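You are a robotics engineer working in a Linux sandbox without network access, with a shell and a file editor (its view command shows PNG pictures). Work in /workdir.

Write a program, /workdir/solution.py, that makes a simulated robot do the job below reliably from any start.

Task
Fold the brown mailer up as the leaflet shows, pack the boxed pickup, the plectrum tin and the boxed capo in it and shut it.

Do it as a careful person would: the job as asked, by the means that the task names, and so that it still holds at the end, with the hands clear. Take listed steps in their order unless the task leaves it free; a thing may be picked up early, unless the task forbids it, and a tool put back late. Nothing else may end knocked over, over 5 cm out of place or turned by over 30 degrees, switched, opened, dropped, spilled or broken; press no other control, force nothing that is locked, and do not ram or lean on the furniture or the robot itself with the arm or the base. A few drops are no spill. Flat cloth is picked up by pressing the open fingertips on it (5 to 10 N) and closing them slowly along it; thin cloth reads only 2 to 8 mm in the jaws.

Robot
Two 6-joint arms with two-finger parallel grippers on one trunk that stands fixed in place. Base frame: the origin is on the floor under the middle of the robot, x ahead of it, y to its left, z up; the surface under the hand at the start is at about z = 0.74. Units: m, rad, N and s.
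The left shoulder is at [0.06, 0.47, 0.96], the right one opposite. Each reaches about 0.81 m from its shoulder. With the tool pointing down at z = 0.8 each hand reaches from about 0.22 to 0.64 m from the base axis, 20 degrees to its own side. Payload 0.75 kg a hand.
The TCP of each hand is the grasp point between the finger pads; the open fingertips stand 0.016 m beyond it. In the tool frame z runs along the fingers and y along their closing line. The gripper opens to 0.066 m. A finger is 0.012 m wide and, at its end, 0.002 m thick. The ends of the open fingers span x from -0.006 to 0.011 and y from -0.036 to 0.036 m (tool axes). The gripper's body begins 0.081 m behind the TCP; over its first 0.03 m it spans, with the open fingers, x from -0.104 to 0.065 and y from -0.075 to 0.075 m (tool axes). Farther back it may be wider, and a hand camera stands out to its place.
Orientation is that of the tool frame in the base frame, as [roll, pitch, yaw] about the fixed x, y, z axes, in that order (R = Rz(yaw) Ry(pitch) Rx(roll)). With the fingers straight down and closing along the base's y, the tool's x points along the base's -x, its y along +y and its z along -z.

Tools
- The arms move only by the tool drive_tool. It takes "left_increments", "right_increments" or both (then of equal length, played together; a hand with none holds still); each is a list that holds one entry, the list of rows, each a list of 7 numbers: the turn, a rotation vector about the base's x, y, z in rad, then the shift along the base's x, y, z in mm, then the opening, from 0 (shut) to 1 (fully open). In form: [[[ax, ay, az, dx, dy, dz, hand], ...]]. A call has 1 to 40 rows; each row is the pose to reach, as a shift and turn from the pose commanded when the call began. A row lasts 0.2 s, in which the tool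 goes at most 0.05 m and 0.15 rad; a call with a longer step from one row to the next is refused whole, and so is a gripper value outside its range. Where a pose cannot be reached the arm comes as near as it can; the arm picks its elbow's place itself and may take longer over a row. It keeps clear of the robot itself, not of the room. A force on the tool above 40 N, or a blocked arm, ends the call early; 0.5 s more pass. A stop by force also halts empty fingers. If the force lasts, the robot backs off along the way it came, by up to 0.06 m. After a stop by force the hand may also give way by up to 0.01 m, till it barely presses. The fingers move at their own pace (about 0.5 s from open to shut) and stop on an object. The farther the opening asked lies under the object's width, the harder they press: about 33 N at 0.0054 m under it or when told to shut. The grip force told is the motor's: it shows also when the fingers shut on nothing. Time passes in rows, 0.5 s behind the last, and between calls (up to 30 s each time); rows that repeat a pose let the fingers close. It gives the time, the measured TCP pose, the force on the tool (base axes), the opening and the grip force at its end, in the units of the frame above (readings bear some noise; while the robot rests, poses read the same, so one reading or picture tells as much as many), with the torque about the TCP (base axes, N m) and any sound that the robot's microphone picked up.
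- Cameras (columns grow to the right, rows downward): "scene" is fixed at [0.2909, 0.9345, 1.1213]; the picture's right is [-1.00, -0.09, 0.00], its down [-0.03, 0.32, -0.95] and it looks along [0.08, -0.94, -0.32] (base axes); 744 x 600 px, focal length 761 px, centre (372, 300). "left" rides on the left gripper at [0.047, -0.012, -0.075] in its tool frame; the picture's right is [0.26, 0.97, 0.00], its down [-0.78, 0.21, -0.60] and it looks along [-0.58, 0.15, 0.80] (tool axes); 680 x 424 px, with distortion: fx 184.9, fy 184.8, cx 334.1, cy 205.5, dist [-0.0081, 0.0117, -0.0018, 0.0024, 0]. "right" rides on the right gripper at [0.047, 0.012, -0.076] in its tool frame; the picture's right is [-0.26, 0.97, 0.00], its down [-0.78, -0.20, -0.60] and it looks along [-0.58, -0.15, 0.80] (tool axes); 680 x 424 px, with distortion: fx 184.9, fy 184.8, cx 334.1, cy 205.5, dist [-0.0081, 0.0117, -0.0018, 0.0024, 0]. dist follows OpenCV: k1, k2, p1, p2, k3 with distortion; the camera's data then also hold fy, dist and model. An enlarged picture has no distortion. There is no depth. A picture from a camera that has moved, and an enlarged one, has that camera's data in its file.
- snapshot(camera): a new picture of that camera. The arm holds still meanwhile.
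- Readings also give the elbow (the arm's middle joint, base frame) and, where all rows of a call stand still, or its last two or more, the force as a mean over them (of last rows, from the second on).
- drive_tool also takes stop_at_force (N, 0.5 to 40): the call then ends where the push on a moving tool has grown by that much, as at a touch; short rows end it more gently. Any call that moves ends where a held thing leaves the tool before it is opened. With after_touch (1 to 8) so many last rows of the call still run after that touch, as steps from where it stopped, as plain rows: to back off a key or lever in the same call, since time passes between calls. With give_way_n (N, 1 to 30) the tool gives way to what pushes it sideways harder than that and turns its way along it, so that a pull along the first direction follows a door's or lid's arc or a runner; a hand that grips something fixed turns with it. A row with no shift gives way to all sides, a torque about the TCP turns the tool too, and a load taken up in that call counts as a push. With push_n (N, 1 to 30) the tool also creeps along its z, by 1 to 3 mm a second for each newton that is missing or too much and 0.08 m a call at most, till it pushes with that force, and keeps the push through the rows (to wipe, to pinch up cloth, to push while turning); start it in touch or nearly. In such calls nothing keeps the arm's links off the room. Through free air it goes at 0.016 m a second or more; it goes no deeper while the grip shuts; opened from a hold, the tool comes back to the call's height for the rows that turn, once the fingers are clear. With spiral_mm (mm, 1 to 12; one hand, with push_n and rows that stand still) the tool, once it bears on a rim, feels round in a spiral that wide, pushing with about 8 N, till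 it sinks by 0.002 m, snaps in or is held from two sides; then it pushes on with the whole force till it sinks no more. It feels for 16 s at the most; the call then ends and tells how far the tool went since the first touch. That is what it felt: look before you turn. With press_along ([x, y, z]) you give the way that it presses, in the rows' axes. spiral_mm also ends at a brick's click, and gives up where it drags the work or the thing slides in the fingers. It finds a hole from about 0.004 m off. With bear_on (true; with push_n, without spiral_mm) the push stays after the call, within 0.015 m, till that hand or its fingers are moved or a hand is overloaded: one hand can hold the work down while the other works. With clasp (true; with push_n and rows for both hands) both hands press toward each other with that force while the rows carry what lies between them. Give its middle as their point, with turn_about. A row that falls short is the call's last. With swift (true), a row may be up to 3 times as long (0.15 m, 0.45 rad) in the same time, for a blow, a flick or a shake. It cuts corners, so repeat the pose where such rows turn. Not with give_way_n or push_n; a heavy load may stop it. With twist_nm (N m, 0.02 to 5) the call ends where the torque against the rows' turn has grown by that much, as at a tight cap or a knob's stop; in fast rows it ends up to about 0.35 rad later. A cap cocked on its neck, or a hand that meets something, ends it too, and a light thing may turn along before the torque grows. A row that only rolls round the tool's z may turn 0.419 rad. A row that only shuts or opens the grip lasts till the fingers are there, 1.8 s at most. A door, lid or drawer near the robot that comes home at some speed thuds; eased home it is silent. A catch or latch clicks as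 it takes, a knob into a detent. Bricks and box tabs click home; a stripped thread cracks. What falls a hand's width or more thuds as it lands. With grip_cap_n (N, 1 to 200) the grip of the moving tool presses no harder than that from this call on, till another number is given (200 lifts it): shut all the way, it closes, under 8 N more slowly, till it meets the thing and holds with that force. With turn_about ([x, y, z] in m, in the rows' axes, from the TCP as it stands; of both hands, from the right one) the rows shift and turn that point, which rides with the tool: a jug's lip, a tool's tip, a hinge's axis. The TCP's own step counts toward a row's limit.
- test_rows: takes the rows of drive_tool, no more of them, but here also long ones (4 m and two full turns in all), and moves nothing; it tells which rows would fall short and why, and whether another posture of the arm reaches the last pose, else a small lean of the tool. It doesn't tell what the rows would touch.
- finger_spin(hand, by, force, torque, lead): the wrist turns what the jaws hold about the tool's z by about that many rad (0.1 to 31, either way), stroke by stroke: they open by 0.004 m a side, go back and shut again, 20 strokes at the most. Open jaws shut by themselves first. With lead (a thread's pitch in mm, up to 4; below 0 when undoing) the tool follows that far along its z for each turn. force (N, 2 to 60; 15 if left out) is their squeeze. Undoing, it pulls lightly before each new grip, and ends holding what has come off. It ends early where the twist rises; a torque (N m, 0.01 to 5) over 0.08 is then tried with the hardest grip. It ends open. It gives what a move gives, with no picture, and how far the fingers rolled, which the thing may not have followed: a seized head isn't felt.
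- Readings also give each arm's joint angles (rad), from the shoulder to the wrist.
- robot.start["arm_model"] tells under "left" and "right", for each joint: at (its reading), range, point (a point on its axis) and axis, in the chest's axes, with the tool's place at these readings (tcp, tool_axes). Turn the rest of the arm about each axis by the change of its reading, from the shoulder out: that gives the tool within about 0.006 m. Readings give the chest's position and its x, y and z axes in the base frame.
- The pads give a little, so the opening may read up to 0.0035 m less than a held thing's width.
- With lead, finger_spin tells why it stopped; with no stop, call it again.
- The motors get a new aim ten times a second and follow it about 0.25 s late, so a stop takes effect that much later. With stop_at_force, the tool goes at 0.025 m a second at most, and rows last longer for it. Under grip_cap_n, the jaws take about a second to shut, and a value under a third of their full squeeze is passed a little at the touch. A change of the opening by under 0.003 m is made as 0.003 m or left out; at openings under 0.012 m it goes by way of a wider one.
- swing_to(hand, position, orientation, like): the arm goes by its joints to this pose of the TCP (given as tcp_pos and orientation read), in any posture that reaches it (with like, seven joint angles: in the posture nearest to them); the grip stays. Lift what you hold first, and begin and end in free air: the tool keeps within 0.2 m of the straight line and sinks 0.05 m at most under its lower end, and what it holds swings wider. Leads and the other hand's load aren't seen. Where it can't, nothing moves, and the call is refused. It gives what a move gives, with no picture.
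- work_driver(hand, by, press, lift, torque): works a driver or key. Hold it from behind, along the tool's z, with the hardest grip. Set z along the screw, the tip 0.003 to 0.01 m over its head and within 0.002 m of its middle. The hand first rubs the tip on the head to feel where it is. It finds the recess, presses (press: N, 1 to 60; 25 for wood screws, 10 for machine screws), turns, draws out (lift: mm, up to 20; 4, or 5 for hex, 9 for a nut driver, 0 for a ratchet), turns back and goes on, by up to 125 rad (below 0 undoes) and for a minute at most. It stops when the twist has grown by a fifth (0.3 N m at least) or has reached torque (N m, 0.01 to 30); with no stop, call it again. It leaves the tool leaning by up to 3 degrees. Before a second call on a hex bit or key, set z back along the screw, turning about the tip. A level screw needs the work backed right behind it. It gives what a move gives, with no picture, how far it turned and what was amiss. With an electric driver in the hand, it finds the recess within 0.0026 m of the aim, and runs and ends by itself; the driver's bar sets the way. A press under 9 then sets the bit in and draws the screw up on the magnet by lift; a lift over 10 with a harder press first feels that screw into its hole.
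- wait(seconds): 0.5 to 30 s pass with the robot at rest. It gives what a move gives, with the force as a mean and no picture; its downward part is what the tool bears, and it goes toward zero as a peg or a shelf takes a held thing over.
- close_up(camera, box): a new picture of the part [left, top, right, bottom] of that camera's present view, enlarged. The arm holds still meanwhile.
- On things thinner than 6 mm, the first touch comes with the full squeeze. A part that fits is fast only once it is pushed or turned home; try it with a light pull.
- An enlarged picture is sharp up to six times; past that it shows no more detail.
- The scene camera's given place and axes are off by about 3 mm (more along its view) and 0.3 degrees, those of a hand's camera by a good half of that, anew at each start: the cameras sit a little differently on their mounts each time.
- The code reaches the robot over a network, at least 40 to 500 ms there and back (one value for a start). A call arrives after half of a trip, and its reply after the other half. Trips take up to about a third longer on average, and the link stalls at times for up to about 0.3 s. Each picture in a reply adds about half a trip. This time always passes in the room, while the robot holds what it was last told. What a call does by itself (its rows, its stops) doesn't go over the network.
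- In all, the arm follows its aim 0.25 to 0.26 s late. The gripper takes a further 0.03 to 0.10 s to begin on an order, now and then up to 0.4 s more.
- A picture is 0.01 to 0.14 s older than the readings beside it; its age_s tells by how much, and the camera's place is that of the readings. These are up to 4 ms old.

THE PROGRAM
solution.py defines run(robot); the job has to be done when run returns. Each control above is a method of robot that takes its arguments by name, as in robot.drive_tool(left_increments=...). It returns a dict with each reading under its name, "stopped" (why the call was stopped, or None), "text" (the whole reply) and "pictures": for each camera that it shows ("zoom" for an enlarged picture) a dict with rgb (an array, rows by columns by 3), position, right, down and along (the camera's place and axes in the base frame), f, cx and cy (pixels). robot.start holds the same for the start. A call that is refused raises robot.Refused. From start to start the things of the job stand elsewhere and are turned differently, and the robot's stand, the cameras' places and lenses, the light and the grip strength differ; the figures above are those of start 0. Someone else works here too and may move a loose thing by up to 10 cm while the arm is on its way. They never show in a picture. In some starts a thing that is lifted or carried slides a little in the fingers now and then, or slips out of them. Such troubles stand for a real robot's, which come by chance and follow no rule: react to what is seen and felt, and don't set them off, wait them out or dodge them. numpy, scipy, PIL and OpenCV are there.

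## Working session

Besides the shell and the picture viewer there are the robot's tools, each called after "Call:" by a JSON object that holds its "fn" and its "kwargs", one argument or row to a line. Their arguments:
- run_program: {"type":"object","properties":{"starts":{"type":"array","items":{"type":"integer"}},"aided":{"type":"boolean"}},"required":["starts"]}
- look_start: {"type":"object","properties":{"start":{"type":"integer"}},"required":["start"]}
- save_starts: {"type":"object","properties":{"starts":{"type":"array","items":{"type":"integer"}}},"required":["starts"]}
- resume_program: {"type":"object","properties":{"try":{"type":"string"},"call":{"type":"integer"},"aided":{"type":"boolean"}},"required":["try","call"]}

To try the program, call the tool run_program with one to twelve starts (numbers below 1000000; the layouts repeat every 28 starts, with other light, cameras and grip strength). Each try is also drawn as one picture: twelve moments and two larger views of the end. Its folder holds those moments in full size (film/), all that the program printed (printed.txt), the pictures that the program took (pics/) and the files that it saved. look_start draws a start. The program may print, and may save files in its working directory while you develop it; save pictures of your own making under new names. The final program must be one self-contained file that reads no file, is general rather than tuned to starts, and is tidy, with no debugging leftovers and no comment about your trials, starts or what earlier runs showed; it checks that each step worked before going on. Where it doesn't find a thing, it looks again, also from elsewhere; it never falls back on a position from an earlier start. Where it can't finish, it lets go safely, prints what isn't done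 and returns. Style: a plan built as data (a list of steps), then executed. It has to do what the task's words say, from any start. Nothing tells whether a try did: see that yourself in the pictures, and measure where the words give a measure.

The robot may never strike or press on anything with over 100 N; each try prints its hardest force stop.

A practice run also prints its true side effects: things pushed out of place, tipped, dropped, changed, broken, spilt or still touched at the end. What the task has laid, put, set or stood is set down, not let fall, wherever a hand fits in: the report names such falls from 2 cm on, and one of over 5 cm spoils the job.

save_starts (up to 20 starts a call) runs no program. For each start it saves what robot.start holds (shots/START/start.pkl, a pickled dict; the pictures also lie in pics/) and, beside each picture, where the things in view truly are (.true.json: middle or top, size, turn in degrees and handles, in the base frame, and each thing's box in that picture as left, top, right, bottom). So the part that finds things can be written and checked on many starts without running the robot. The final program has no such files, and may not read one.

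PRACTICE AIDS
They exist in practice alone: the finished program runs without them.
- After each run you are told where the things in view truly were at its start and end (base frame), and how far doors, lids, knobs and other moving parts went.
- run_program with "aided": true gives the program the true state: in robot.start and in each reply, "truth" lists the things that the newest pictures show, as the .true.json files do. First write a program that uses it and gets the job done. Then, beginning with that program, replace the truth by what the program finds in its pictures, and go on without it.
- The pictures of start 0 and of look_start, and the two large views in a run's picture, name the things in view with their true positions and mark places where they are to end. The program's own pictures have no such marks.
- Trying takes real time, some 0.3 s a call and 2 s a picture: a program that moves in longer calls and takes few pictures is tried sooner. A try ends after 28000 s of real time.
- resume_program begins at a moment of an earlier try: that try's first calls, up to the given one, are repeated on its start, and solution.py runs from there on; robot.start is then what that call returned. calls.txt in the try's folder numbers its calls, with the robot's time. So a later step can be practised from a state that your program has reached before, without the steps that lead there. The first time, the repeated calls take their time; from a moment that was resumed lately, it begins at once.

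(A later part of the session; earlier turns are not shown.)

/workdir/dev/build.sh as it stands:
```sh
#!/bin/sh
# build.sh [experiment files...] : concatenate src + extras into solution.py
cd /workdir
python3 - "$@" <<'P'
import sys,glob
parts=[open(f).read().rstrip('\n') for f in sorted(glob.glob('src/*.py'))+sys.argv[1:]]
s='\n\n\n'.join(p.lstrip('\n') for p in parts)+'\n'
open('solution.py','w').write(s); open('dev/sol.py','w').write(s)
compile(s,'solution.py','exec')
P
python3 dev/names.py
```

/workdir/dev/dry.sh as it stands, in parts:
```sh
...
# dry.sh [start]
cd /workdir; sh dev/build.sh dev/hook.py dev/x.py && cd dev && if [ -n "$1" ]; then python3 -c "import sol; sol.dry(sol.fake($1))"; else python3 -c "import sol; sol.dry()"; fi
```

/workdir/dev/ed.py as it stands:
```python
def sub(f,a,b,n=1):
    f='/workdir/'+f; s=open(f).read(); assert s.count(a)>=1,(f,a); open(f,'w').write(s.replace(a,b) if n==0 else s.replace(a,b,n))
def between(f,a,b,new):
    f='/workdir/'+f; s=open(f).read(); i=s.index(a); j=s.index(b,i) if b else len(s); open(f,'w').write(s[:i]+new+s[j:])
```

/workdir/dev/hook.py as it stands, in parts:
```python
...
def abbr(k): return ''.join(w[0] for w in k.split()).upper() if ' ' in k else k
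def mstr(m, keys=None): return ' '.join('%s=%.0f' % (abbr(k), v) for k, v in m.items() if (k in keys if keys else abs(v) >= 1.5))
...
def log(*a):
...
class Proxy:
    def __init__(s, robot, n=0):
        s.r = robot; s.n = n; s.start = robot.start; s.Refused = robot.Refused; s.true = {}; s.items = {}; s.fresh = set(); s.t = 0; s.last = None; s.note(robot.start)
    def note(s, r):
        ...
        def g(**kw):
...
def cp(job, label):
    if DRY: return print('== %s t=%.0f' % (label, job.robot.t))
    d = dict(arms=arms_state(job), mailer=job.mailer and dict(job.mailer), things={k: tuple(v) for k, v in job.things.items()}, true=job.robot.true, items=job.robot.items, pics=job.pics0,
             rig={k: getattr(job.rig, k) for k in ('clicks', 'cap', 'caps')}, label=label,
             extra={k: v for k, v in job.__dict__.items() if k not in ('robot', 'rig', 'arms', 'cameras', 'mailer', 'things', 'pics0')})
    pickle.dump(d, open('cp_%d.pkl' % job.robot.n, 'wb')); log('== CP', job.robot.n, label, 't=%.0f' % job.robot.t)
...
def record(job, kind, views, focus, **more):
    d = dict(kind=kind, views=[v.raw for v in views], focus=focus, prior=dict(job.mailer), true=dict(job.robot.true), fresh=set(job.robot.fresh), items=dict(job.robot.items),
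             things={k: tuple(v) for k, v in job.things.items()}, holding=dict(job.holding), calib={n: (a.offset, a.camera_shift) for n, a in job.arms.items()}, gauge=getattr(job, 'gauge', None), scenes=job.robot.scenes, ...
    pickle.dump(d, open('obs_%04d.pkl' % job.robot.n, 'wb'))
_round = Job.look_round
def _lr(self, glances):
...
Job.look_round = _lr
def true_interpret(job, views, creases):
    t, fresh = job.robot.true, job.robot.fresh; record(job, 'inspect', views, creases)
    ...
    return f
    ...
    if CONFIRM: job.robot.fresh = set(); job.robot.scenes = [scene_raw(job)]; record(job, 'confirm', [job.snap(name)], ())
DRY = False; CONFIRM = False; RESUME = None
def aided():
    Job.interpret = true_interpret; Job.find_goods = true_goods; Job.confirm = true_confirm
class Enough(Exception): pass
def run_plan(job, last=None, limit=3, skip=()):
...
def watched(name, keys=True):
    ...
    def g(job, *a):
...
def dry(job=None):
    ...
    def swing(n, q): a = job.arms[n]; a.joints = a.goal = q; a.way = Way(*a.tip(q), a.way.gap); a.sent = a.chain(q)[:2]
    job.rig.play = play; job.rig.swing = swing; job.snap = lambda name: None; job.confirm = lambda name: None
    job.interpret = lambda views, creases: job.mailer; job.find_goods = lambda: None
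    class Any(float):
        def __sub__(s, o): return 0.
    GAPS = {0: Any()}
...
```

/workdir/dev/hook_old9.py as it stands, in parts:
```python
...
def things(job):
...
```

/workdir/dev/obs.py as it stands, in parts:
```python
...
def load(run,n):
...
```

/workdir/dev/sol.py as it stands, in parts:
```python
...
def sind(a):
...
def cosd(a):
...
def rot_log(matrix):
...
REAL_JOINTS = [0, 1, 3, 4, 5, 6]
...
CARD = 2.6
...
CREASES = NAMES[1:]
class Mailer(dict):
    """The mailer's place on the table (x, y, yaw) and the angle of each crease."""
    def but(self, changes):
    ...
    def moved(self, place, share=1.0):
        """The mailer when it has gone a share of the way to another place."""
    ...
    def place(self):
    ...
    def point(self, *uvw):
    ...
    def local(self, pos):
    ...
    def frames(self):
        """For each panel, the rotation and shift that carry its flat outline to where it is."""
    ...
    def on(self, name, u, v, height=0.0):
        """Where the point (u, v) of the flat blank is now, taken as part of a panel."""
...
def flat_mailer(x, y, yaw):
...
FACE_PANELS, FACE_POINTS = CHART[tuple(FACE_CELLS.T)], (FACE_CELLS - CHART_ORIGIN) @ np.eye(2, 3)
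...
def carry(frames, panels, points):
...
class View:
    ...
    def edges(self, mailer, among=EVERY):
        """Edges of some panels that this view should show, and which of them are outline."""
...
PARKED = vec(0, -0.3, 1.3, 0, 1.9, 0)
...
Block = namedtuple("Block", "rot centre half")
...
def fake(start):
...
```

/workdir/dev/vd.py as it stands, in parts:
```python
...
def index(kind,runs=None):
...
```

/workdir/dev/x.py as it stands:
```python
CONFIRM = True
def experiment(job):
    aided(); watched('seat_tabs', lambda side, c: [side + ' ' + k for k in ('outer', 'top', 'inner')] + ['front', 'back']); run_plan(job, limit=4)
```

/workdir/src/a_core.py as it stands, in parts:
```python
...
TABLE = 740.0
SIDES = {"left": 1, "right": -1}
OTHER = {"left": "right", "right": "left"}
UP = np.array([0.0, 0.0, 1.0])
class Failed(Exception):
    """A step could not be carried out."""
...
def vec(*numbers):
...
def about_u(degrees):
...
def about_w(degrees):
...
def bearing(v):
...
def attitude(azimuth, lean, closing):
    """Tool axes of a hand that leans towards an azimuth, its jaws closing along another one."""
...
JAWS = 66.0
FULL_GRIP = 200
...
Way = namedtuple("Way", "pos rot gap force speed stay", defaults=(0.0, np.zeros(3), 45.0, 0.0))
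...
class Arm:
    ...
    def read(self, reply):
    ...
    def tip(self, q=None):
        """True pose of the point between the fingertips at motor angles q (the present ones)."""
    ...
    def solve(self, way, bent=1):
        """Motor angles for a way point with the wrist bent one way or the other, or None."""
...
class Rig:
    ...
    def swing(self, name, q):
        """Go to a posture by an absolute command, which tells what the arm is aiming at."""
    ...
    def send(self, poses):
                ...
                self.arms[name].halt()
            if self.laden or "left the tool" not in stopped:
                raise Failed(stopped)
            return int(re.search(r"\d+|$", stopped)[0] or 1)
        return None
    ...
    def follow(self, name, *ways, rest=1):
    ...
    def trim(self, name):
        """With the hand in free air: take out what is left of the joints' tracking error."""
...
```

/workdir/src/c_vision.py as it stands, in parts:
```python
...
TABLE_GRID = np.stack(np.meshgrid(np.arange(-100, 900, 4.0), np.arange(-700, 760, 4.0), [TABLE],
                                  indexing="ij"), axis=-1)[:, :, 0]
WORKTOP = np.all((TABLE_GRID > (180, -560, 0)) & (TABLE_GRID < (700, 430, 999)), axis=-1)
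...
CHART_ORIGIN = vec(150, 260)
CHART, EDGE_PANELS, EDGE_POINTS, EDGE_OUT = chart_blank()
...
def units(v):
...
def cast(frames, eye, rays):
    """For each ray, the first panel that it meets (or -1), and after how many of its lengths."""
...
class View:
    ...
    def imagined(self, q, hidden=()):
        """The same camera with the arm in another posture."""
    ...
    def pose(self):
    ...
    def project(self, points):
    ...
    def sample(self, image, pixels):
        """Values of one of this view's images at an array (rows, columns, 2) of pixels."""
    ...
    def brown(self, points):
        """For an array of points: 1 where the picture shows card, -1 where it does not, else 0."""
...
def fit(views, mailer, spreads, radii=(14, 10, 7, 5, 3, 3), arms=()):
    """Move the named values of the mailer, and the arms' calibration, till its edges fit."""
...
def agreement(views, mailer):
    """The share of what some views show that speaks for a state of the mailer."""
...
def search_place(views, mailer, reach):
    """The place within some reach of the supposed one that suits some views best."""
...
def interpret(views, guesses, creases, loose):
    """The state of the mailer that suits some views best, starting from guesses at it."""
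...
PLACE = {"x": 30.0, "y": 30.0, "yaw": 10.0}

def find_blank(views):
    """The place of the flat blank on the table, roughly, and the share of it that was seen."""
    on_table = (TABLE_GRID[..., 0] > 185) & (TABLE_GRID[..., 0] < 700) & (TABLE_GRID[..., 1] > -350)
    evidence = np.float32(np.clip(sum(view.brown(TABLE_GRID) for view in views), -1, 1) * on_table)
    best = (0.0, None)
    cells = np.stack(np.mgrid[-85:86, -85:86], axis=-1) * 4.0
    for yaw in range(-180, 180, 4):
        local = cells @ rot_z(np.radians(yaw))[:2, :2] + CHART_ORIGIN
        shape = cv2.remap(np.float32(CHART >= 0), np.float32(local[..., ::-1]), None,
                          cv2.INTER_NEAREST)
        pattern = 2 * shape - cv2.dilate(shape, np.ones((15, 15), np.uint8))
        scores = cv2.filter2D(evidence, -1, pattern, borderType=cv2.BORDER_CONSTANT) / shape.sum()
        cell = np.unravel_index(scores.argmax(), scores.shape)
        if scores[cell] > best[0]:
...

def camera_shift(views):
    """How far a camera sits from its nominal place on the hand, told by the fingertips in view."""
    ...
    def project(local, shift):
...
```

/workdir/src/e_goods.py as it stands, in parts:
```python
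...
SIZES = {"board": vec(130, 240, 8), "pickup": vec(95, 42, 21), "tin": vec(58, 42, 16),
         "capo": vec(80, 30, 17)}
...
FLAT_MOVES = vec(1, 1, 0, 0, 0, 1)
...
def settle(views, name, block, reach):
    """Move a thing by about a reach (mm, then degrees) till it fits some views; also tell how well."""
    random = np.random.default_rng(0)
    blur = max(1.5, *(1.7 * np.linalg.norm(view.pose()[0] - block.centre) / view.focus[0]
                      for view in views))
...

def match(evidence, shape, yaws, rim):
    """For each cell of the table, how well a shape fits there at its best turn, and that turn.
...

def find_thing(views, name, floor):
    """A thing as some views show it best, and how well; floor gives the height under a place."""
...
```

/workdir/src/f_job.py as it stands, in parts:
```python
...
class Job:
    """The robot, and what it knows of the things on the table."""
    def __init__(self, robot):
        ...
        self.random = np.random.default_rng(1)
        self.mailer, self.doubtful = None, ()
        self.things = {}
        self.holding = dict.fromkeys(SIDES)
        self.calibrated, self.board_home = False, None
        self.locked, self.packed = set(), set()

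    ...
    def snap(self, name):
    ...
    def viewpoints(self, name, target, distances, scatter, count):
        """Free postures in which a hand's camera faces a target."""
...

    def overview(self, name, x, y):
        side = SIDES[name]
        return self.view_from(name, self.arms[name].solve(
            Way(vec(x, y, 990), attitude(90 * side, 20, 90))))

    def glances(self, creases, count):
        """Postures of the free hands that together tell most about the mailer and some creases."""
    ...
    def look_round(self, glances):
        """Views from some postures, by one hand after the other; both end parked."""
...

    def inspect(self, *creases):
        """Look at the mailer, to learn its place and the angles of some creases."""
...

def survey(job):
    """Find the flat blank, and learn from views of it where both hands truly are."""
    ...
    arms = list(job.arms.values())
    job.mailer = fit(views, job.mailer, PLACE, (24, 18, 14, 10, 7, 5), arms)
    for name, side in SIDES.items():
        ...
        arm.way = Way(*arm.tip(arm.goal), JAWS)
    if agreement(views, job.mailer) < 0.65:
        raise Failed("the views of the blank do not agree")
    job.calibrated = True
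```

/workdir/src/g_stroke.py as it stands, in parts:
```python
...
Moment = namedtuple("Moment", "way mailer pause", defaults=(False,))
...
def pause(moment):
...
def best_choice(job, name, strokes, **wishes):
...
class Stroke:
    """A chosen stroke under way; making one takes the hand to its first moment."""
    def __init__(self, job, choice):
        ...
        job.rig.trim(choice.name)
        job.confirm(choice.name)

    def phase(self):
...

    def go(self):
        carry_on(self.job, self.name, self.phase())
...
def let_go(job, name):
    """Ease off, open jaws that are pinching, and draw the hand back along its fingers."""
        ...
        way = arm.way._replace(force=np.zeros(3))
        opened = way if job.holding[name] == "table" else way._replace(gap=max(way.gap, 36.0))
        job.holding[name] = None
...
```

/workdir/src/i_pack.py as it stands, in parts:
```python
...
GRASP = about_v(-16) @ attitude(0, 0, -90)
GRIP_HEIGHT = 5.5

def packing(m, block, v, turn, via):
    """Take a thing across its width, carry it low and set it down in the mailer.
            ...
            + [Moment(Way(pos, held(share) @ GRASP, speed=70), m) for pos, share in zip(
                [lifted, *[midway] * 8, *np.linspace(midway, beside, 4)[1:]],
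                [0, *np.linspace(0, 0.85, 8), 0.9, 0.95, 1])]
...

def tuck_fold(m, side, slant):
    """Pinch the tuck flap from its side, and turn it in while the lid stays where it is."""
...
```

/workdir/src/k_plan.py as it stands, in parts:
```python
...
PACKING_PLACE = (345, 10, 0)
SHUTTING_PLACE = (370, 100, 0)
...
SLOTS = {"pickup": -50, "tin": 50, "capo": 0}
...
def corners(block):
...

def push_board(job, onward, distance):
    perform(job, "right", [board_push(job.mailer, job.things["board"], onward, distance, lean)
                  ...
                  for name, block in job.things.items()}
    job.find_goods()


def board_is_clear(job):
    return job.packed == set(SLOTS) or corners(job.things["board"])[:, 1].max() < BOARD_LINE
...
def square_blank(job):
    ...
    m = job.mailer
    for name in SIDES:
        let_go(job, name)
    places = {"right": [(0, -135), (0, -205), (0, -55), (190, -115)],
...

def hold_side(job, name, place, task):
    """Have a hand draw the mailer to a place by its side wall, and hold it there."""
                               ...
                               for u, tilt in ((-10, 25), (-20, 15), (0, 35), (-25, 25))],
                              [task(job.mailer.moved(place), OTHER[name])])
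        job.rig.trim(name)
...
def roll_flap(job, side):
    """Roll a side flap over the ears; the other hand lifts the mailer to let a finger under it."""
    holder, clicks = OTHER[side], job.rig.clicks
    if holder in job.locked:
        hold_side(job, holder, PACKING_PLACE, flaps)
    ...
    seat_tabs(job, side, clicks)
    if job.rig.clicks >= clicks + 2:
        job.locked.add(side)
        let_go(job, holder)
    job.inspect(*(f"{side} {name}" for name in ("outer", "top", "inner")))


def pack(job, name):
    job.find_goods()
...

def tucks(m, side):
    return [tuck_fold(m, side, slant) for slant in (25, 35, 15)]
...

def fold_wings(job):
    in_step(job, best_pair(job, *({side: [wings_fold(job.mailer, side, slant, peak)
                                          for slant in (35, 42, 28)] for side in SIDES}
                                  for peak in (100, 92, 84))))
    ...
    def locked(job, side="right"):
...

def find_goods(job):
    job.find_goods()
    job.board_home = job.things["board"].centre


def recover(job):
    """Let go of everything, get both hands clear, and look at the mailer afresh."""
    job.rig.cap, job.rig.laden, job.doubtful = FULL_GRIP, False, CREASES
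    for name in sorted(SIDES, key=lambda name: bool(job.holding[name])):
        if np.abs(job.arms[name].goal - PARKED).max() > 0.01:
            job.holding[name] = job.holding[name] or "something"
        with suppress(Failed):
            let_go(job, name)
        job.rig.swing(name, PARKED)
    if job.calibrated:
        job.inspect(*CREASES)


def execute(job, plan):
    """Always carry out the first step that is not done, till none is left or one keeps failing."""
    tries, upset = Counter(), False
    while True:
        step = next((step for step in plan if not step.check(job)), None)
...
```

View /workdir/dev/m.png

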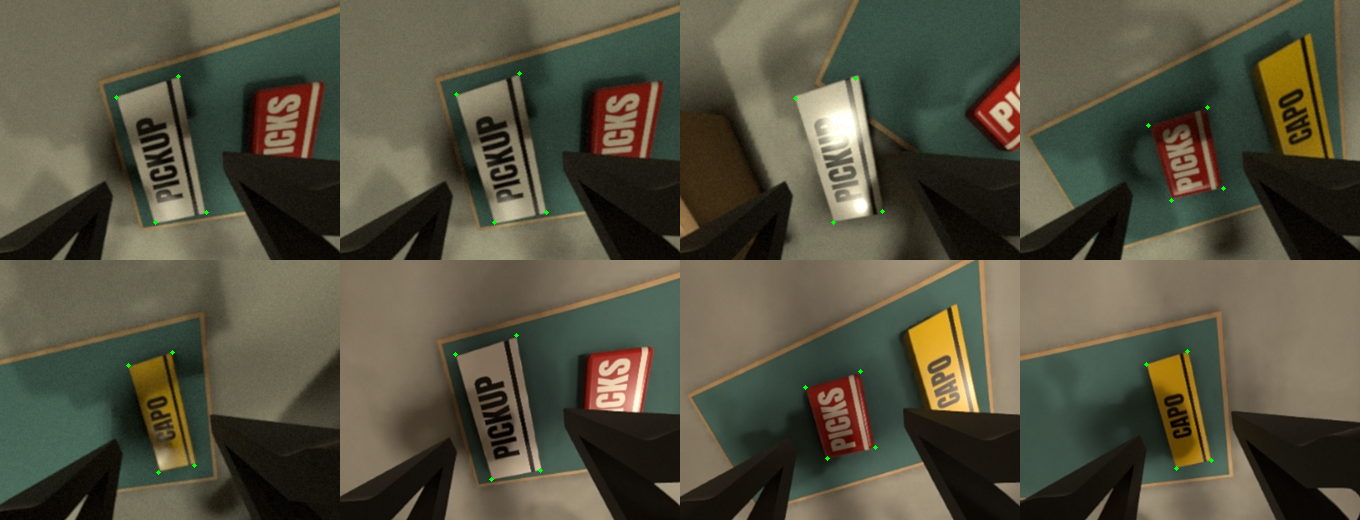

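```bash
cd /workdir; python3 - <<'E'
import sys; sys.path.insert(0,'dev')
from ed import *
sub('src/e_goods.py','blur = max(1.5,','blur = max(0.9,')
# share the template search
s=open('src/e_goods.py').read(); i=s.index('def match('); j=s.index('def find_thing'); match=s[i:j]
open('src/e_goods.py','w').write(s[:i]+s[j:])
between('src/c_vision.py','def find_blank','def camera_shift',match+'''def find_blank(views):
    """The place of the flat blank on the table, roughly, and the share of it that was seen."""
    def shape(points):
        cells = np.float32((points + CHART_ORIGIN)[..., ::-1])
        return cv2.remap(np.float32(CHART >= 0), cells, None, cv2.INTER_NEAREST)

    evidence = np.clip(sum(view.brown(TABLE_GRID) for view in views), -1, 1)
    scores, yaws = match(evidence * (TABLE_GRID[..., 0] > 185), shape, range(-180, 180, 4), 15)
    cell = np.unravel_index((scores * WORKTOP).argmax(), scores.shape)
    return flat_mailer(*TABLE_GRID[cell][:2], yaws[cell]), scores[cell]


''')
between('src/f_job.py','    def inspect(','def survey','''    def loose(self):
        """The creases whose angles can change and be seen."""
        held = ["front", "back"] if self.locked else []
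        held += [f"{side} {part}" for side in self.locked
                 for part in ("front ear", "back ear", "outer", "inner")]
        return [crease for crease in CREASES if crease not in held and "top" not in crease]

    def guesses(self, creases):
        """States to start from: what is expected, what was last seen, and what springs open."""
        m = self.mailer
        guesses = [m, self.last_seen.moved(m.place)]
        for side in SIDES:
            if side + " outer" in creases and m[side + " outer"] > 30:
                guesses += [m.but({side + " outer": outer, side + " top": 0.6 * inner,
                                   side + " inner": inner}) for outer, inner in ((48, 70), (0, 0))]
        return guesses

    def inspect(self, *creases):
        """Look at the mailer, to learn its place and the angles of some creases."""
        views, loose = [], self.loose()
        self.doubtful = wanted = doubts = [crease for crease in creases if crease in loose]
        guesses = self.guesses(wanted)
        for count in (3, 2, 3):
            views += self.look_round(self.glances(doubts, count))
            self.mailer, doubts = interpret(views, guesses, wanted, loose)
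            if agreement(views, self.mailer) < 0.55:
                self.doubtful = wanted = doubts = loose
            elif not doubts or len(views) > 3:
                break
            guesses = [self.mailer] + guesses
        if agreement(views, self.mailer) < 0.4:
            raise Failed("the mailer does not look as it should")
        self.doubtful, self.last_seen = (), self.mailer

    def confirm(self, view):
        """Make sure that the mailer has not been moved while a hand was on its way."""
        if not any(self.holding.values()) and agreement([view], self.mailer) < 0.45:
            there = search_place([view], self.mailer, 110)
            shift = np.linalg.norm(there.point(0, 0, 0) - self.mailer.point(0, 0, 0))
            if shift > 12 and agreement([view], there) > 0.62:
                self.mailer = there
                raise Failed("the mailer has been moved")

    def look_at(self, name, points, distances):
        """Two views by one hand that show as many as can be of some points, from steeply above."""
        def shown(q):
            view = self.cameras[name].imagined(q)
            sight = points - view.pose()[0]
            open_to_view = cast(self.mailer.frames(), view.pose()[0], sight)[1] > 0.97
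            return view.sample(view.free, view.project(points)[None])[0] * open_to_view * units(sight)[:, 2] ** 2

        options = [(q, shown(q)) for q in self.viewpoints(name, points.mean(axis=0), distances, 35, 60)]
        glances, need = [], np.ones(len(points))
        while options and len(glances) < 2:
            q, seen = max(options, key=lambda option: option[1] @ need)
            options = [option for option in options if np.abs(option[0] - q).max() > 0.5]
            glances.append((name, q))
            need = need * (1 - 0.7 * seen)
        return self.look_round(glances)

    def floor(self, place):
        """The height above the table of what a thing at some place would rest on."""
        board = self.things.get("board")
        if board and np.all(np.abs((place - board.centre) @ board.rot)[:2] < board.half[:2]):
            return 2 * board.half[2]
        return CARD if inside(self.mailer, place) else 0.0

    def locate(self, names, *expected):
        """Find things: among some points, or else all over the table and in the mailer."""
        def area(xs, ys):
            return np.array([(x, y, TABLE) for x in np.linspace(*xs, 6) for y in np.linspace(*ys, 6)])

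        searches = [("right", points, (210, 300)) for points in expected] + [
            ("right", area((230, 560), (-400, -60)), (280, 380)),
            ("right", interior(self.mailer), (210, 300)),
            ("right", area((230, 620), (-500, -200)), (240, 340)),
            ("left", area((230, 600), (-50, 350)), (280, 380))]
        for search in searches:
            views = self.look_at(*search)
            for name in names if views else ():
                block, score = find_thing(views, name, (lambda _: 0.0) if name == "board" else self.floor)
                if score > 0.58:
                    self.things[name] = block
                    names = [other for other in names if other != name]
            if not names:
                return
        raise Failed(f"the {names[0]} is not in view")


def inside(mailer, place):
    return np.all(np.abs(mailer.local(place)[:2]) < (55, 85))


def interior(mailer):
    return np.array([mailer.point(u, v, 20) for u in (-48, 0, 48) for v in (-70, -25, 25, 70)])


''')
sub('src/f_job.py','self.mailer, self.doubtful = None, ()','self.mailer, self.last_seen, self.doubtful = None, None, ()')
sub('src/f_job.py','self.locked, self.packed = set(), set()','self.clicks, self.locked, self.packed = Counter(), set(), set()')
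between('src/f_job.py','    for name in SIDES:\n        job.rig.swing','    job.mailer = fit(views, job.mailer, PLACE, (24, 18','''    arms, views, score = list(job.arms.values()), [], 0
    for arm in arms:
        arm.offset = np.zeros(6)
        job.rig.swing(arm.name, PARKED)
    for name, x, y in (("left", 300, 200), ("left", 420, 280), ("right", 330, -60)):
        if score < 0.45:
            views += job.look_round([job.overview(name, x, y)])
            blank, score = find_blank(views)
    if score < 0.45:
        raise Failed("the mailer is not in view")
    job.mailer = blank
''')
between('src/f_job.py','    def overview','    def glances','''    def overview(self, name, x, y):
        return name, self.arms[name].solve(Way(vec(x, y, 990), attitude(90 * SIDES[name], 20, 90)))

''')
sub('src/f_job.py','''    if agreement(views, job.mailer) < 0.65:
        raise Failed("the views of the blank do not agree")
    job.calibrated = True''','''    if np.percentile([agreement([view], job.mailer) for view in views], 15) < 0.5:
        raise Failed("the views of the blank do not agree")
    job.calibrated, job.last_seen = True, job.mailer''')
sub('src/g_stroke.py','        job.confirm(choice.name)\n','        self.view = job.snap(choice.name)\n        job.confirm(self.view)\n')
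sub('src/a_core.py','''            if self.laden or "left the tool" not in stopped:
                raise Failed(stopped)
''','''            if "left the tool" not in stopped:
                raise Failed(stopped)
            if self.laden:
                self.laden = False
                raise Failed(stopped)
''')
between('src/i_pack.py','def packing','def tuck_fold','''BESIDE = (-20, -150)  # a place next to the open mailer
OVER_THE_WALLS = 97


def packing(m, block, v, turn, via):
    """Take a thing across its width, carry it low and set it down in the mailer.

    The hand turns by an angle at a place on its way, and near a side wall it leans inwards.
    """
    def held(share):
        lean = 12 * np.sign(v) * (1 if within else share)
        return m.rot @ about_w((share - 1) * turn) @ about_u(lean)

    def carrying(pos, share=1.0):
        return Moment(Way(pos, held(share) @ GRASP, speed=70), m)

    within = inside(m, block.centre)
    width, rot, back = 2 * block.half[1], held(1) @ GRASP, held(1) @ UP
    grasp = block.centre + held(0) @ vec(-4, 0, GRIP_HEIGHT - block.half[2])
    down = m.point(-4, v, CARD + block.half[1] * abs(held(1)[2, 1])) + back * GRIP_HEIGHT
    above = down + back * (TABLE + OVER_THE_WALLS - down[2])
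    midway, gap = m.point(*via, 42), width + (9 if within else 20)
    taking = [Moment(Way(grasp + held(0) @ UP * (75 if within else 55), held(0) @ GRASP, gap), m),
              Moment(Way(grasp, held(0) @ GRASP, gap), m),
              Moment(Way(grasp, held(0) @ GRASP, speed=100, stay=1.2), m, True),
              carrying(grasp + UP * 28, 0)]
    if within:
        way = [carrying(down + back * 28, share) for share in (0.25, 0.5, 0.75)]
        way.append(pause(carrying(down + back * 28)))
    else:
        way = [carrying(midway, share) for share in np.linspace(0, 0.85, 8)] + [
            carrying(pos, share) for pos, share in zip(
                np.linspace(midway, m.point(*BESIDE, 42), 4)[1:], (0.9, 0.95, 1))]
        way = way[:-1] + [pause(way[-1]), carrying(m.point(*BESIDE, OVER_THE_WALLS)), carrying(above)]
    return taking + way + [
        Moment(Way(down + back * 8, rot), m), Moment(Way(down, rot, 0.0, -UP * 2, 20, 0.4), m),
        Moment(Way(down, rot, width + 7, speed=100), m, True),
        Moment(Way(down + back * 30, rot, width + 7), m),
        Moment(Way(above + back * 10 - m.rot[:, 0] * 10, rot, width + 7), m)]


''')
between('src/k_plan.py','def pack(job','def tucks','''def bring(job, place, slack):
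    """Draw the open box to a place, unless it is near it."""
    if np.any(np.abs(np.subtract(job.mailer.place, place)) > slack):
        name = "left" if job.mailer["y"] + place[1] > 150 else "right"
        hold_side(job, name, place)
        let_go(job, name)


def packings(job, name):
    m, block = job.mailer, job.things[name]
    turns = (m["yaw"] - bearing(block.rot[:, 0])) % 180 + vec(0, -180, 180, -360)
    vias = sorted(itertools.product((-60, 10, 80, 150, 210), (-200, -260, -320)),
                  key=lambda via: np.linalg.norm(m.point(*via, 0) - block.centre))
    return [packing(m, block, SLOTS[name], turn, via) for turn in sorted(turns, key=abs) for via in vias]


def hover(job, name):
    """Take the right hand over a thing, till a look from there shows it right between the jaws."""
    for _ in range(3):
        block = job.things[name]
        stroke = Stroke(job, best_choice(job, "right", packings(job, name), handled=[name, "board"]))
        seen, score = settle([stroke.view], name, block, 8 * FLAT_MOVES)
        if score < 0.55:
            raise Failed(f"the {name} is no longer where it was")
        if np.linalg.norm(corners(seen) - corners(block), axis=1).max() < 3.5:
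            break
        job.things[name] = seen
    return stroke


def pack(job, name):
    """Pick a thing up, see how it sits in the jaws, set it down in the mailer and see it lie there."""
    arm, rig = job.arms["right"], job.rig
    bring(job, PACKING_PLACE, (22, 22, 9))
    find_goods(job)
    stroke = hover(job, name)
    rig.cap, block = 18, job.things[name]
    grasp = stroke.moments[0].way
    stroke.go()
    if abs(arm.gap - 2 * block.half[1]) > 5:
        raise Failed(f"the {name} is not in the jaws")
    rig.laden = True
    del job.things[name]
    stroke.go()
    rig.trim("right")
    view, (pos, rot) = job.snap("right"), arm.tip()
    turn = rot @ grasp.rot.T
    block = Block(turn @ block.rot, pos + turn @ (block.centre - grasp.pos), block.half)
    seen, score = settle([view], name, block, vec(7, 1, 2, 0, 5, 1))
    slip = (seen.centre - block.centre) @ job.mailer.rot[:, 0]
    if score < 0.5 or abs(slip) > 14 or corners(seen)[:, 2].min() < corners(block)[:, 2].min() - 10:
        raise Failed(f"the {name} has shifted in the jaws")
    stroke.shift(-slip * job.mailer.rot[:, 0])
    stroke.go()
    rig.cap, rig.laden = FULL_GRIP, False
    stroke.go()
    job.locate([name], interior(job.mailer))
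    if inside(job.mailer, job.things[name].centre):
        del job.things[name]
        job.packed.add(name)
    job.inspect()


def put_down(job):
    """Set the thing that the right hand holds on the table beside the mailer."""
    m, way = job.mailer, job.arms["right"].way._replace(force=np.zeros(3), speed=45.0)
    u, v, w = m.local(way.pos)
    w = max(w, OVER_THE_WALLS if v > BESIDE[1] + 15 else 42)
    down = m.point(*BESIDE, GRIP_HEIGHT + 4 + job.floor(m.point(*BESIDE, 0)))
    job.rig.follow("right", way._replace(pos=m.point(u, v, w)), way._replace(pos=m.point(*BESIDE, w)),
                   way._replace(pos=down, stay=0.4), way._replace(pos=down, gap=JAWS))


''')
sub('src/g_stroke.py','''    def go(self):''','''    def shift(self, offset):
        self.moments = [moment._replace(way=moment.way._replace(pos=moment.way.pos + offset))
                        for moment in self.moments]

    def go(self):''')
sub('src/k_plan.py','def hold_side(job, name, place, task):','def hold_side(job, name, place, *tasks):')
sub('src/k_plan.py','[task(job.mailer.moved(place), OTHER[name])])','[task(job.mailer.moved(place), OTHER[name]) for task in tasks])')
sub('src/k_plan.py','    job.find_goods()\n\n\ndef board_is_clear','    find_goods(job)\n\n\ndef board_is_clear')
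between('src/k_plan.py','def find_goods','def execute','''def recover(job):
    """Let go of everything, get both hands clear, and look at the mailer afresh."""
    if job.rig.laden:
        with suppress(Failed):
            put_down(job)
    job.rig.cap, job.rig.laden, job.doubtful = FULL_GRIP, False, job.loose()
    for name in sorted(SIDES, key=lambda name: bool(job.holding[name])):
        if np.abs(job.arms[name].goal - PARKED).max() > 0.01:
            job.holding[name] = job.holding[name] or "something"
        with suppress(Failed):
            let_go(job, name)
        job.rig.swing(name, PARKED)
    if job.calibrated:
        job.inspect(*CREASES)


''')
sub('src/k_plan.py','def push_board','''def find_goods(job):
    """Look for the board, and for the things that are not packed yet."""
    known = [np.concatenate([corners(block) for block in job.things.values()])] if job.things else []
    job.locate([name for name in SIZES if name not in job.packed], *known)
    if job.board_home is None:
        job.board_home = job.things["board"].centre


def push_board''')
sub('src/g_stroke.py','max(way.gap, 36.0))','max(way.gap, min(arm.gap + 33, JAWS)))')
sub('src/k_plan.py','''    holder, clicks = OTHER[side], job.rig.clicks
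''','''    holder, clicks = OTHER[side], job.rig.clicks - job.clicks[side]
''')
sub('src/k_plan.py','''    if job.rig.clicks >= clicks + 2:
        job.locked.add(side)
        let_go(job, holder)
    job.inspect(*(f"{side} {name}" for name in ("outer", "top", "inner")))''','''    job.clicks[side] = job.rig.clicks - clicks
    if job.clicks[side] >= 2:
        job.locked.add(side)
        job.mailer = job.last_seen = job.mailer.but({"front": 90, "back": 90})
        let_go(job, holder)
    job.inspect(side + " outer", side + " inner")''')
sub('src/k_plan.py','def fold_wings(job):\n','def fold_wings(job):\n    bring(job, SHUTTING_PLACE, (25, 25, 9))\n')
E
grep -n "let_go" -A12 src/g_stroke.py | tail -14
```

```text
202:def let_go(job, name):
203-    """Ease off, open jaws that are pinching, and draw the hand back along its fingers."""
204-    if job.holding[name]:
205-        arm = job.arms[name]
206-        way = arm.way._replace(force=np.zeros(3))
207-        opened = way if job.holding[name] == "table" else way._replace(gap=max(way.gap, min(arm.gap + 33, JAWS)))
208-        job.holding[name] = None
209-        for back in (-way.rot[:, 2] * 45, UP * 45, UP * 0):
210-            with suppress(Failed):
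211-                job.rig.follow(name, way, opened, opened._replace(pos=way.pos + back), rest=0)
212-                break
213-    job.park(name)
```

```bash
cd /workdir; python3 - <<'E'
import sys; sys.path.insert(0,'dev')
from ed import *
sub('src/g_stroke.py','''        opened = way if job.holding[name] == "table" else way._replace(gap=max(way.gap, min(arm.gap + 33, JAWS)))''','''        wide = min(max(way.gap, 36.0, arm.gap + 8), JAWS)
        opened = way if job.holding[name] == "table" else way._replace(gap=wide)''')
between('src/k_plan.py','def put_down','def tucks','''def put_back(job):
    """Take the thing that the right hand holds back the way it came, and let go of it there."""
    pos, rot = job.arms["right"].tip()
    nearest = np.argmin([np.linalg.norm((way.pos - pos) * vec(1, 1, 0.1)) + 20 * np.linalg.norm(way.rot - rot)
                         for way in job.way_back])
    job.rig.follow("right", *job.way_back[nearest:])


''')
sub('src/k_plan.py','put_down(job)','put_back(job)')
sub('src/k_plan.py','''    grasp = stroke.moments[0].way
''','''    job.way_back = [moment.way for moment in stroke.moments[-6::-1]]
    grasp = job.way_back[-1]
''')
sub('src/f_job.py','        self.things = {}\n','        self.things, self.way_back = {}, []\n')
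sub('src/i_pack.py','''BESIDE = (-20, -150)  # a place next to the open mailer
OVER_THE_WALLS = 97
''','')
sub('src/i_pack.py','above = down + back * (TABLE + OVER_THE_WALLS - down[2])','above = down + back * 86')
sub('src/i_pack.py','midway, gap = m.point(*via, 42), width + (9 if within else 20)','midway, beside = m.point(*via, 42), m.point(-20, -150, 42)\n    gap = width + (9 if within else 20)')
sub('src/i_pack.py','np.linspace(midway, m.point(*BESIDE, 42), 4)','np.linspace(midway, beside, 4)')
sub('src/i_pack.py','carrying(m.point(*BESIDE, OVER_THE_WALLS))','carrying(vec(*beside[:2], above[2]))')
# hook: log the real vision against the truth
between('dev/hook.py','def true_interpret','DRY = False','''def gauge(job):
    if not hasattr(job, 'gauge') and 'x' in job.robot.true: job.gauge = {k: job.mailer[k] - job.robot.true[k] for k in PLACE}
_insp = Job.inspect
def _inspect(job, *creases):
    if DRY: job.look_round(job.glances([c for c in creases if c in job.loose()], 3)); return
    prior = job.mailer; job.robot.fresh = set(); job.robot.views = []; last = job.last_seen
    try: _insp(job, *creases)
    finally:
        views = job.robot.views; t, fresh, m = job.robot.true, job.robot.fresh, job.mailer; gauge(job); g = getattr(job, 'gauge', {})
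        if RECORD: record(job, 'inspect', views, creases, prior=dict(prior), result=dict(m), last=dict(last), locked=set(job.locked))
        off = ['%s %.0f/%.0f' % (abbr(k), m[k], t[k] + g.get(k, 0)) for k in list(PLACE) + job.loose() if k in fresh and 'inner' not in k and abs(m[k] - t[k] - g.get(k, 0)) > {'x': 4, 'y': 4, 'yaw': 2, 'back': 3}.get(k, 7)]
        log('  look', job.robot.n, 'v%d a%.2f' % (len(views), agreement(views, m) if views else 0), mstr(m, list(creases) + list(PLACE)), 'moved', np.subtract(m.place, prior.place).round().astype(int), *(['OFF'] + off if off else []))
Job.inspect = _inspect
_loc = Job.locate
def _locate(job, names, *expected):
    if DRY:
        for n in names:
            if n not in job.things: job.things[n] = Block(job.mailer.rot, job.mailer.point(0, SLOTS[n], 12), SIZES[n] / 2)
        job.look_at('right', expected[0], (210, 300)); return
    job.robot.fresh = set(); job.robot.views = []; gauge(job)
    try: _loc(job, names, *expected)
    finally:
        if RECORD: record(job, 'goods', job.robot.views, names)
        T = job.robot.items
        log('  goods', job.robot.n, 'v%d' % len(job.robot.views), *('%s %s %.0f%s' % (n, b.centre[:2].round().astype(int), bearing(b.rot[:, 0]), ' e%.0f' % np.linalg.norm(b.centre - np.array(T[n]['centre']) * 1000) if n in T else '') for n, b in job.things.items() if n in names))
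Job.locate = _locate
_conf = Job.confirm
def _confirm(job, view):
    if DRY: return
    if RECORD: record(job, 'confirm', [view], ())
    _conf(job, view)
Job.confirm = _confirm
_settle = settle
def settle(views, name, block, reach):
    if DRY: return block, 1.
    b, s = _settle(views, name, block, reach)
    if len(views) == 1:
        log('    settle', JOB.robot.n, name, '%.2f' % s, (b.centre - block.centre) @ block.rot, np.degrees(rot_log(block.rot.T @ b.rot)), 'gap %.1f' % JOB.arms['right'].gap)
        if RECORD and reach[4]: record(JOB, 'inhand', views, (name,), block=tuple(block))
    return b, s
RECORD = True
''')
sub('dev/hook.py','''def aided():
    Job.interpret = true_interpret; Job.find_goods = true_goods; Job.confirm = true_confirm
''','')
between('dev/hook.py','_round = Job.look_round','def gauge','')
sub('dev/hook.py',"gauge=getattr(job, 'gauge', None), scenes=job.robot.scenes, **more)","gauge=getattr(job, 'gauge', None)); d.update(more)")
sub('dev/hook.py',"prior=dict(job.mailer), true","prior=dict(job.mailer or {}), true")
sub('dev/hook.py',"    return v\nJob.snap","    self.robot.views.append(v); del self.robot.views[:-20]\n    return v\nJob.snap")
sub('dev/hook.py',"s.last = None;","s.last = None; s.views = [];")
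sub('dev/hook.py',"; job.confirm = lambda name: None\n    job.interpret = lambda views, creases: job.mailer; job.find_goods = lambda: None","")
sub('dev/hook.py',"        def __sub__(s, o): return 0.","        def __sub__(s, o): return 0.")
sub('dev/hook.py',"    job.calibrated = True\n    return job","    job.calibrated = True; job.last_seen = job.mailer\n    return job")
sub('dev/hook.py',"extra={k: v for k, v in job.__dict__.items() if k not in ('robot', 'rig', 'arms', 'cameras', 'mailer', 'things', 'pics0')})","extra={k: (dict(v) if k == 'last_seen' and v else v) for k, v in job.__dict__.items() if k not in ('robot', 'rig', 'arms', 'cameras', 'mailer', 'things', 'pics0', 'way_back')})")
sub('dev/hook.py',"job.calibrated = True\n    return job\ndef zoom","job.calibrated = True; job.last_seen = Mailer(job.last_seen or job.mailer)\n    return job\ndef zoom")
open('dev/x.py','w').write('''def experiment(job):
    watched('seat_tabs', lambda side, c: [side + ' ' + k for k in ('outer', 'top', 'inner')] + ['front', 'back']); run_plan(job, limit=4)
''')
E
sh dev/dry.sh 3 | grep -v '^    0' | cut -c1-200
```

```text
== before find the goods x1 t=0
== before push the board aside x1 t=17
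== before lay the blank square x1 t=42
== before fold the back wall up x1 t=115
== before turn the left back ear in x1 t=376
== before turn the right back ear in x1 t=494
== before fold the front wall up and its left ear in x1 t=596
== before fold the front wall up and its right ear in x1 t=827
== before roll the right side wall over x1 t=960
== before roll the left side wall over x1 t=1082
== before pack the pickup x1 t=1229
== before pack the tin x1 t=1339
== before pack the capo x1 t=1462
== before bend the tuck flap x1 t=1584
== before bend the wings x1 t=1716
== before turn the wings in x1 t=1900
== before shut the lid x1 t=1978
== before put the board back x1 t=2051
== end t=2078
* DONE {} x=316 y=243 yaw=34
cpu 27 s, robot 2078 s
```

```bash
cd /workdir/dev; export OMP_NUM_THREADS=1; cat > evc.py <<'E'
from vd import *
from multiprocessing import Pool
cv2.setNumThreads(1)
def one(a):
    r,n=a; d=load(r,n)
    if any(d['holding'].values()): return None
    v=d['V']; out=[r,n]; rng=np.random.default_rng(n)
    for k in (0,1):
        m=d['prior']
        if k: a=rng.uniform(0,360); s=rng.uniform(30,100); m=m.moved(np.add(m.place,(s*cosd(a),s*sind(a),rng.uniform(-12,12))))
        a0=agreement(v,m); t=search_place(v,m,110) if a0<.45 else m
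        out.append((a0,agreement(v,t),np.linalg.norm(t.point(0,0,0)-m.point(0,0,0))))
    return out
if __name__=='__main__':
    L=[a for a in index('confirm') if a[0][:3] in sys.argv[1:]]
    with Pool(2) as p: R=[x for x in p.map(one,L,2) if x]
    al=lambda x:x[0]<.45 and x[1]>.62 and x[2]>12
    print(len(R),'a0',np.percentile([x[2][0] for x in R],(0,10,50)).round(2).tolist(),'false',[(x[0],x[1],np.round(x[2],2).tolist()) for x in R if al(x[2])],'caught',np.mean([al(x[3]) for x in R]))
    print('low',[(x[0][-2:],x[1],np.round(x[2],2).tolist()) for x in R if x[2][0]<.3])
    print('shifted a0',np.percentile([x[3][0] for x in R],(10,50,90,100)).round(2).tolist(),'after',np.percentile([x[3][1] for x in R],(10,25,50)).round(2).tolist())
E
python3 evc.py 077; cat > /tmp/t.py <<'E'
import sys; sys.path.insert(0,'/workdir/dev')
from vd import *
import json
np.set_printoptions(precision=2)
for s in range(28):
    j=fake(s); o=[]
    for n,v in j.cameras.items():
        v.joints=np.array(j.pics0[n+'_joint angles'])[REAL_JOINTS]*v.arm.sign
        P=carry(j.mailer.frames(),FACE_PANELS,FACE_POINTS); px=v.project(P)[None]; ok=v.sample(v.usable,px)[0]>.99
        o.append('%s %.2f'%(n[0],np.median(v.sample(v.tint,px)[0][ok])) if ok.sum()>10 else '-')
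    print(s,*o,end=' | ')
E
python3 /tmp/t.py
```

```text
106 a0 [0.0, 0.37, 0.62] false [] caught 0.42452830188679247
low [('29', 479, [0.0, 0.0, 0.0]), ('29', 603, [0.23, 0.6, 1.81]), ('33', 187, [0.29, 0.61, 3.78]), ('33', 451, [0.0, 0.0, 0.0]), ('50', 412, [0.0, 0.0, 0.0]), ('53', 48, [0.27, 0.35, 32.76]), ('53', 384, [0.0, 0.2, 122.96])]
shifted a0 [0.0, 0.03, 0.09, 0.31] after [0.17, 0.36, 0.6]
0 l 0.13 r 0.13 | 1 l 0.13 r 0.13 | 2 l 0.13 r 0.13 | 3 l 0.13 r 0.13 | 4 l 0.13 r 0.13 | 5 l 0.13 r 0.13 | 6 l 0.13 r 0.13 | 7 l 0.12 r 0.12 | 8 l 0.13 r 0.13 | 9 l 0.13 r 0.14 | 10 l 0.13 r 0.13 | 11 l 0.13 r 0.13 | 12 l 0.13 r 0.13 | 13 l 0.13 r 0.13 | 14 l 0.14 r 0.13 | 15 l 0.13 r 0.12 | 16 l 0.14 r 0.13 | 17 l 0.14 r 0.13 | 18 l 0.13 r 0.13 | 19 l 0.13 r 0.13 | 20 l 0.14 r 0.13 | 21 l 0.14 r 0.13 | 22 l 0.13 r 0.13 | 23 l 0.13 r 0.13 | 24 l 0.13 r 0.13 | 25 l 0.13 r 0.14 | 26 l 0.13 r 0.13 | 27 l 0.14 r 0.13 | 
```

```bash
cd /workdir; python3 - <<'E'
import sys; sys.path.insert(0,'dev')
from ed import *
between('src/f_job.py','        if not any(self.holding.values()) and agreement','    def look_at','''        if (not any(self.holding.values()) and view.edges(self.mailer).worth.sum() > 25
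                and agreement([view], self.mailer) < 0.18):
            raise Failed("the mailer is no longer where it was")

''')
between('dev/evc.py','        a0=','    return out','''        out.append((agreement(v,m),v[0].edges(m).worth.sum()))
''')
between('dev/evc.py','    al=',None,'''    al=lambda x:x[0]<.18 and x[1]>25
    print(len(R),'false',[(x[0],x[1],np.round(x[2],2).tolist()) for x in R if al(x[2])],'caught',np.mean([al(x[3]) for x in R]),[np.round(x[2],2).tolist() for x in R if x[2][0]<.35])
''')
E
sh dev/build.sh dev/hook.py dev/x.py; cd dev; OMP_NUM_THREADS=1 python3 evc.py 074 077 078 079 080
```

```text
160 false [] caught 0.9375 [[0.19, 119.0], [0.19, 86.98], [0.0, 0.0], [0.23, 105.6], [0.34, 119.0], [0.29, 109.52], [0.0, 0.0], [0.34, 54.19], [0.31, 91.59], [0.0, 0.0], [0.27, 12.0], [0.0, 0.0]]
```

```bash
cd /workdir; sed -i 's/agreement(\[view\], self.mailer) < 0.18/agreement([view], self.mailer) < 0.13/' src/f_job.py; sh dev/build.sh dev/hook.py dev/x.py
```

```text
(no output)
```

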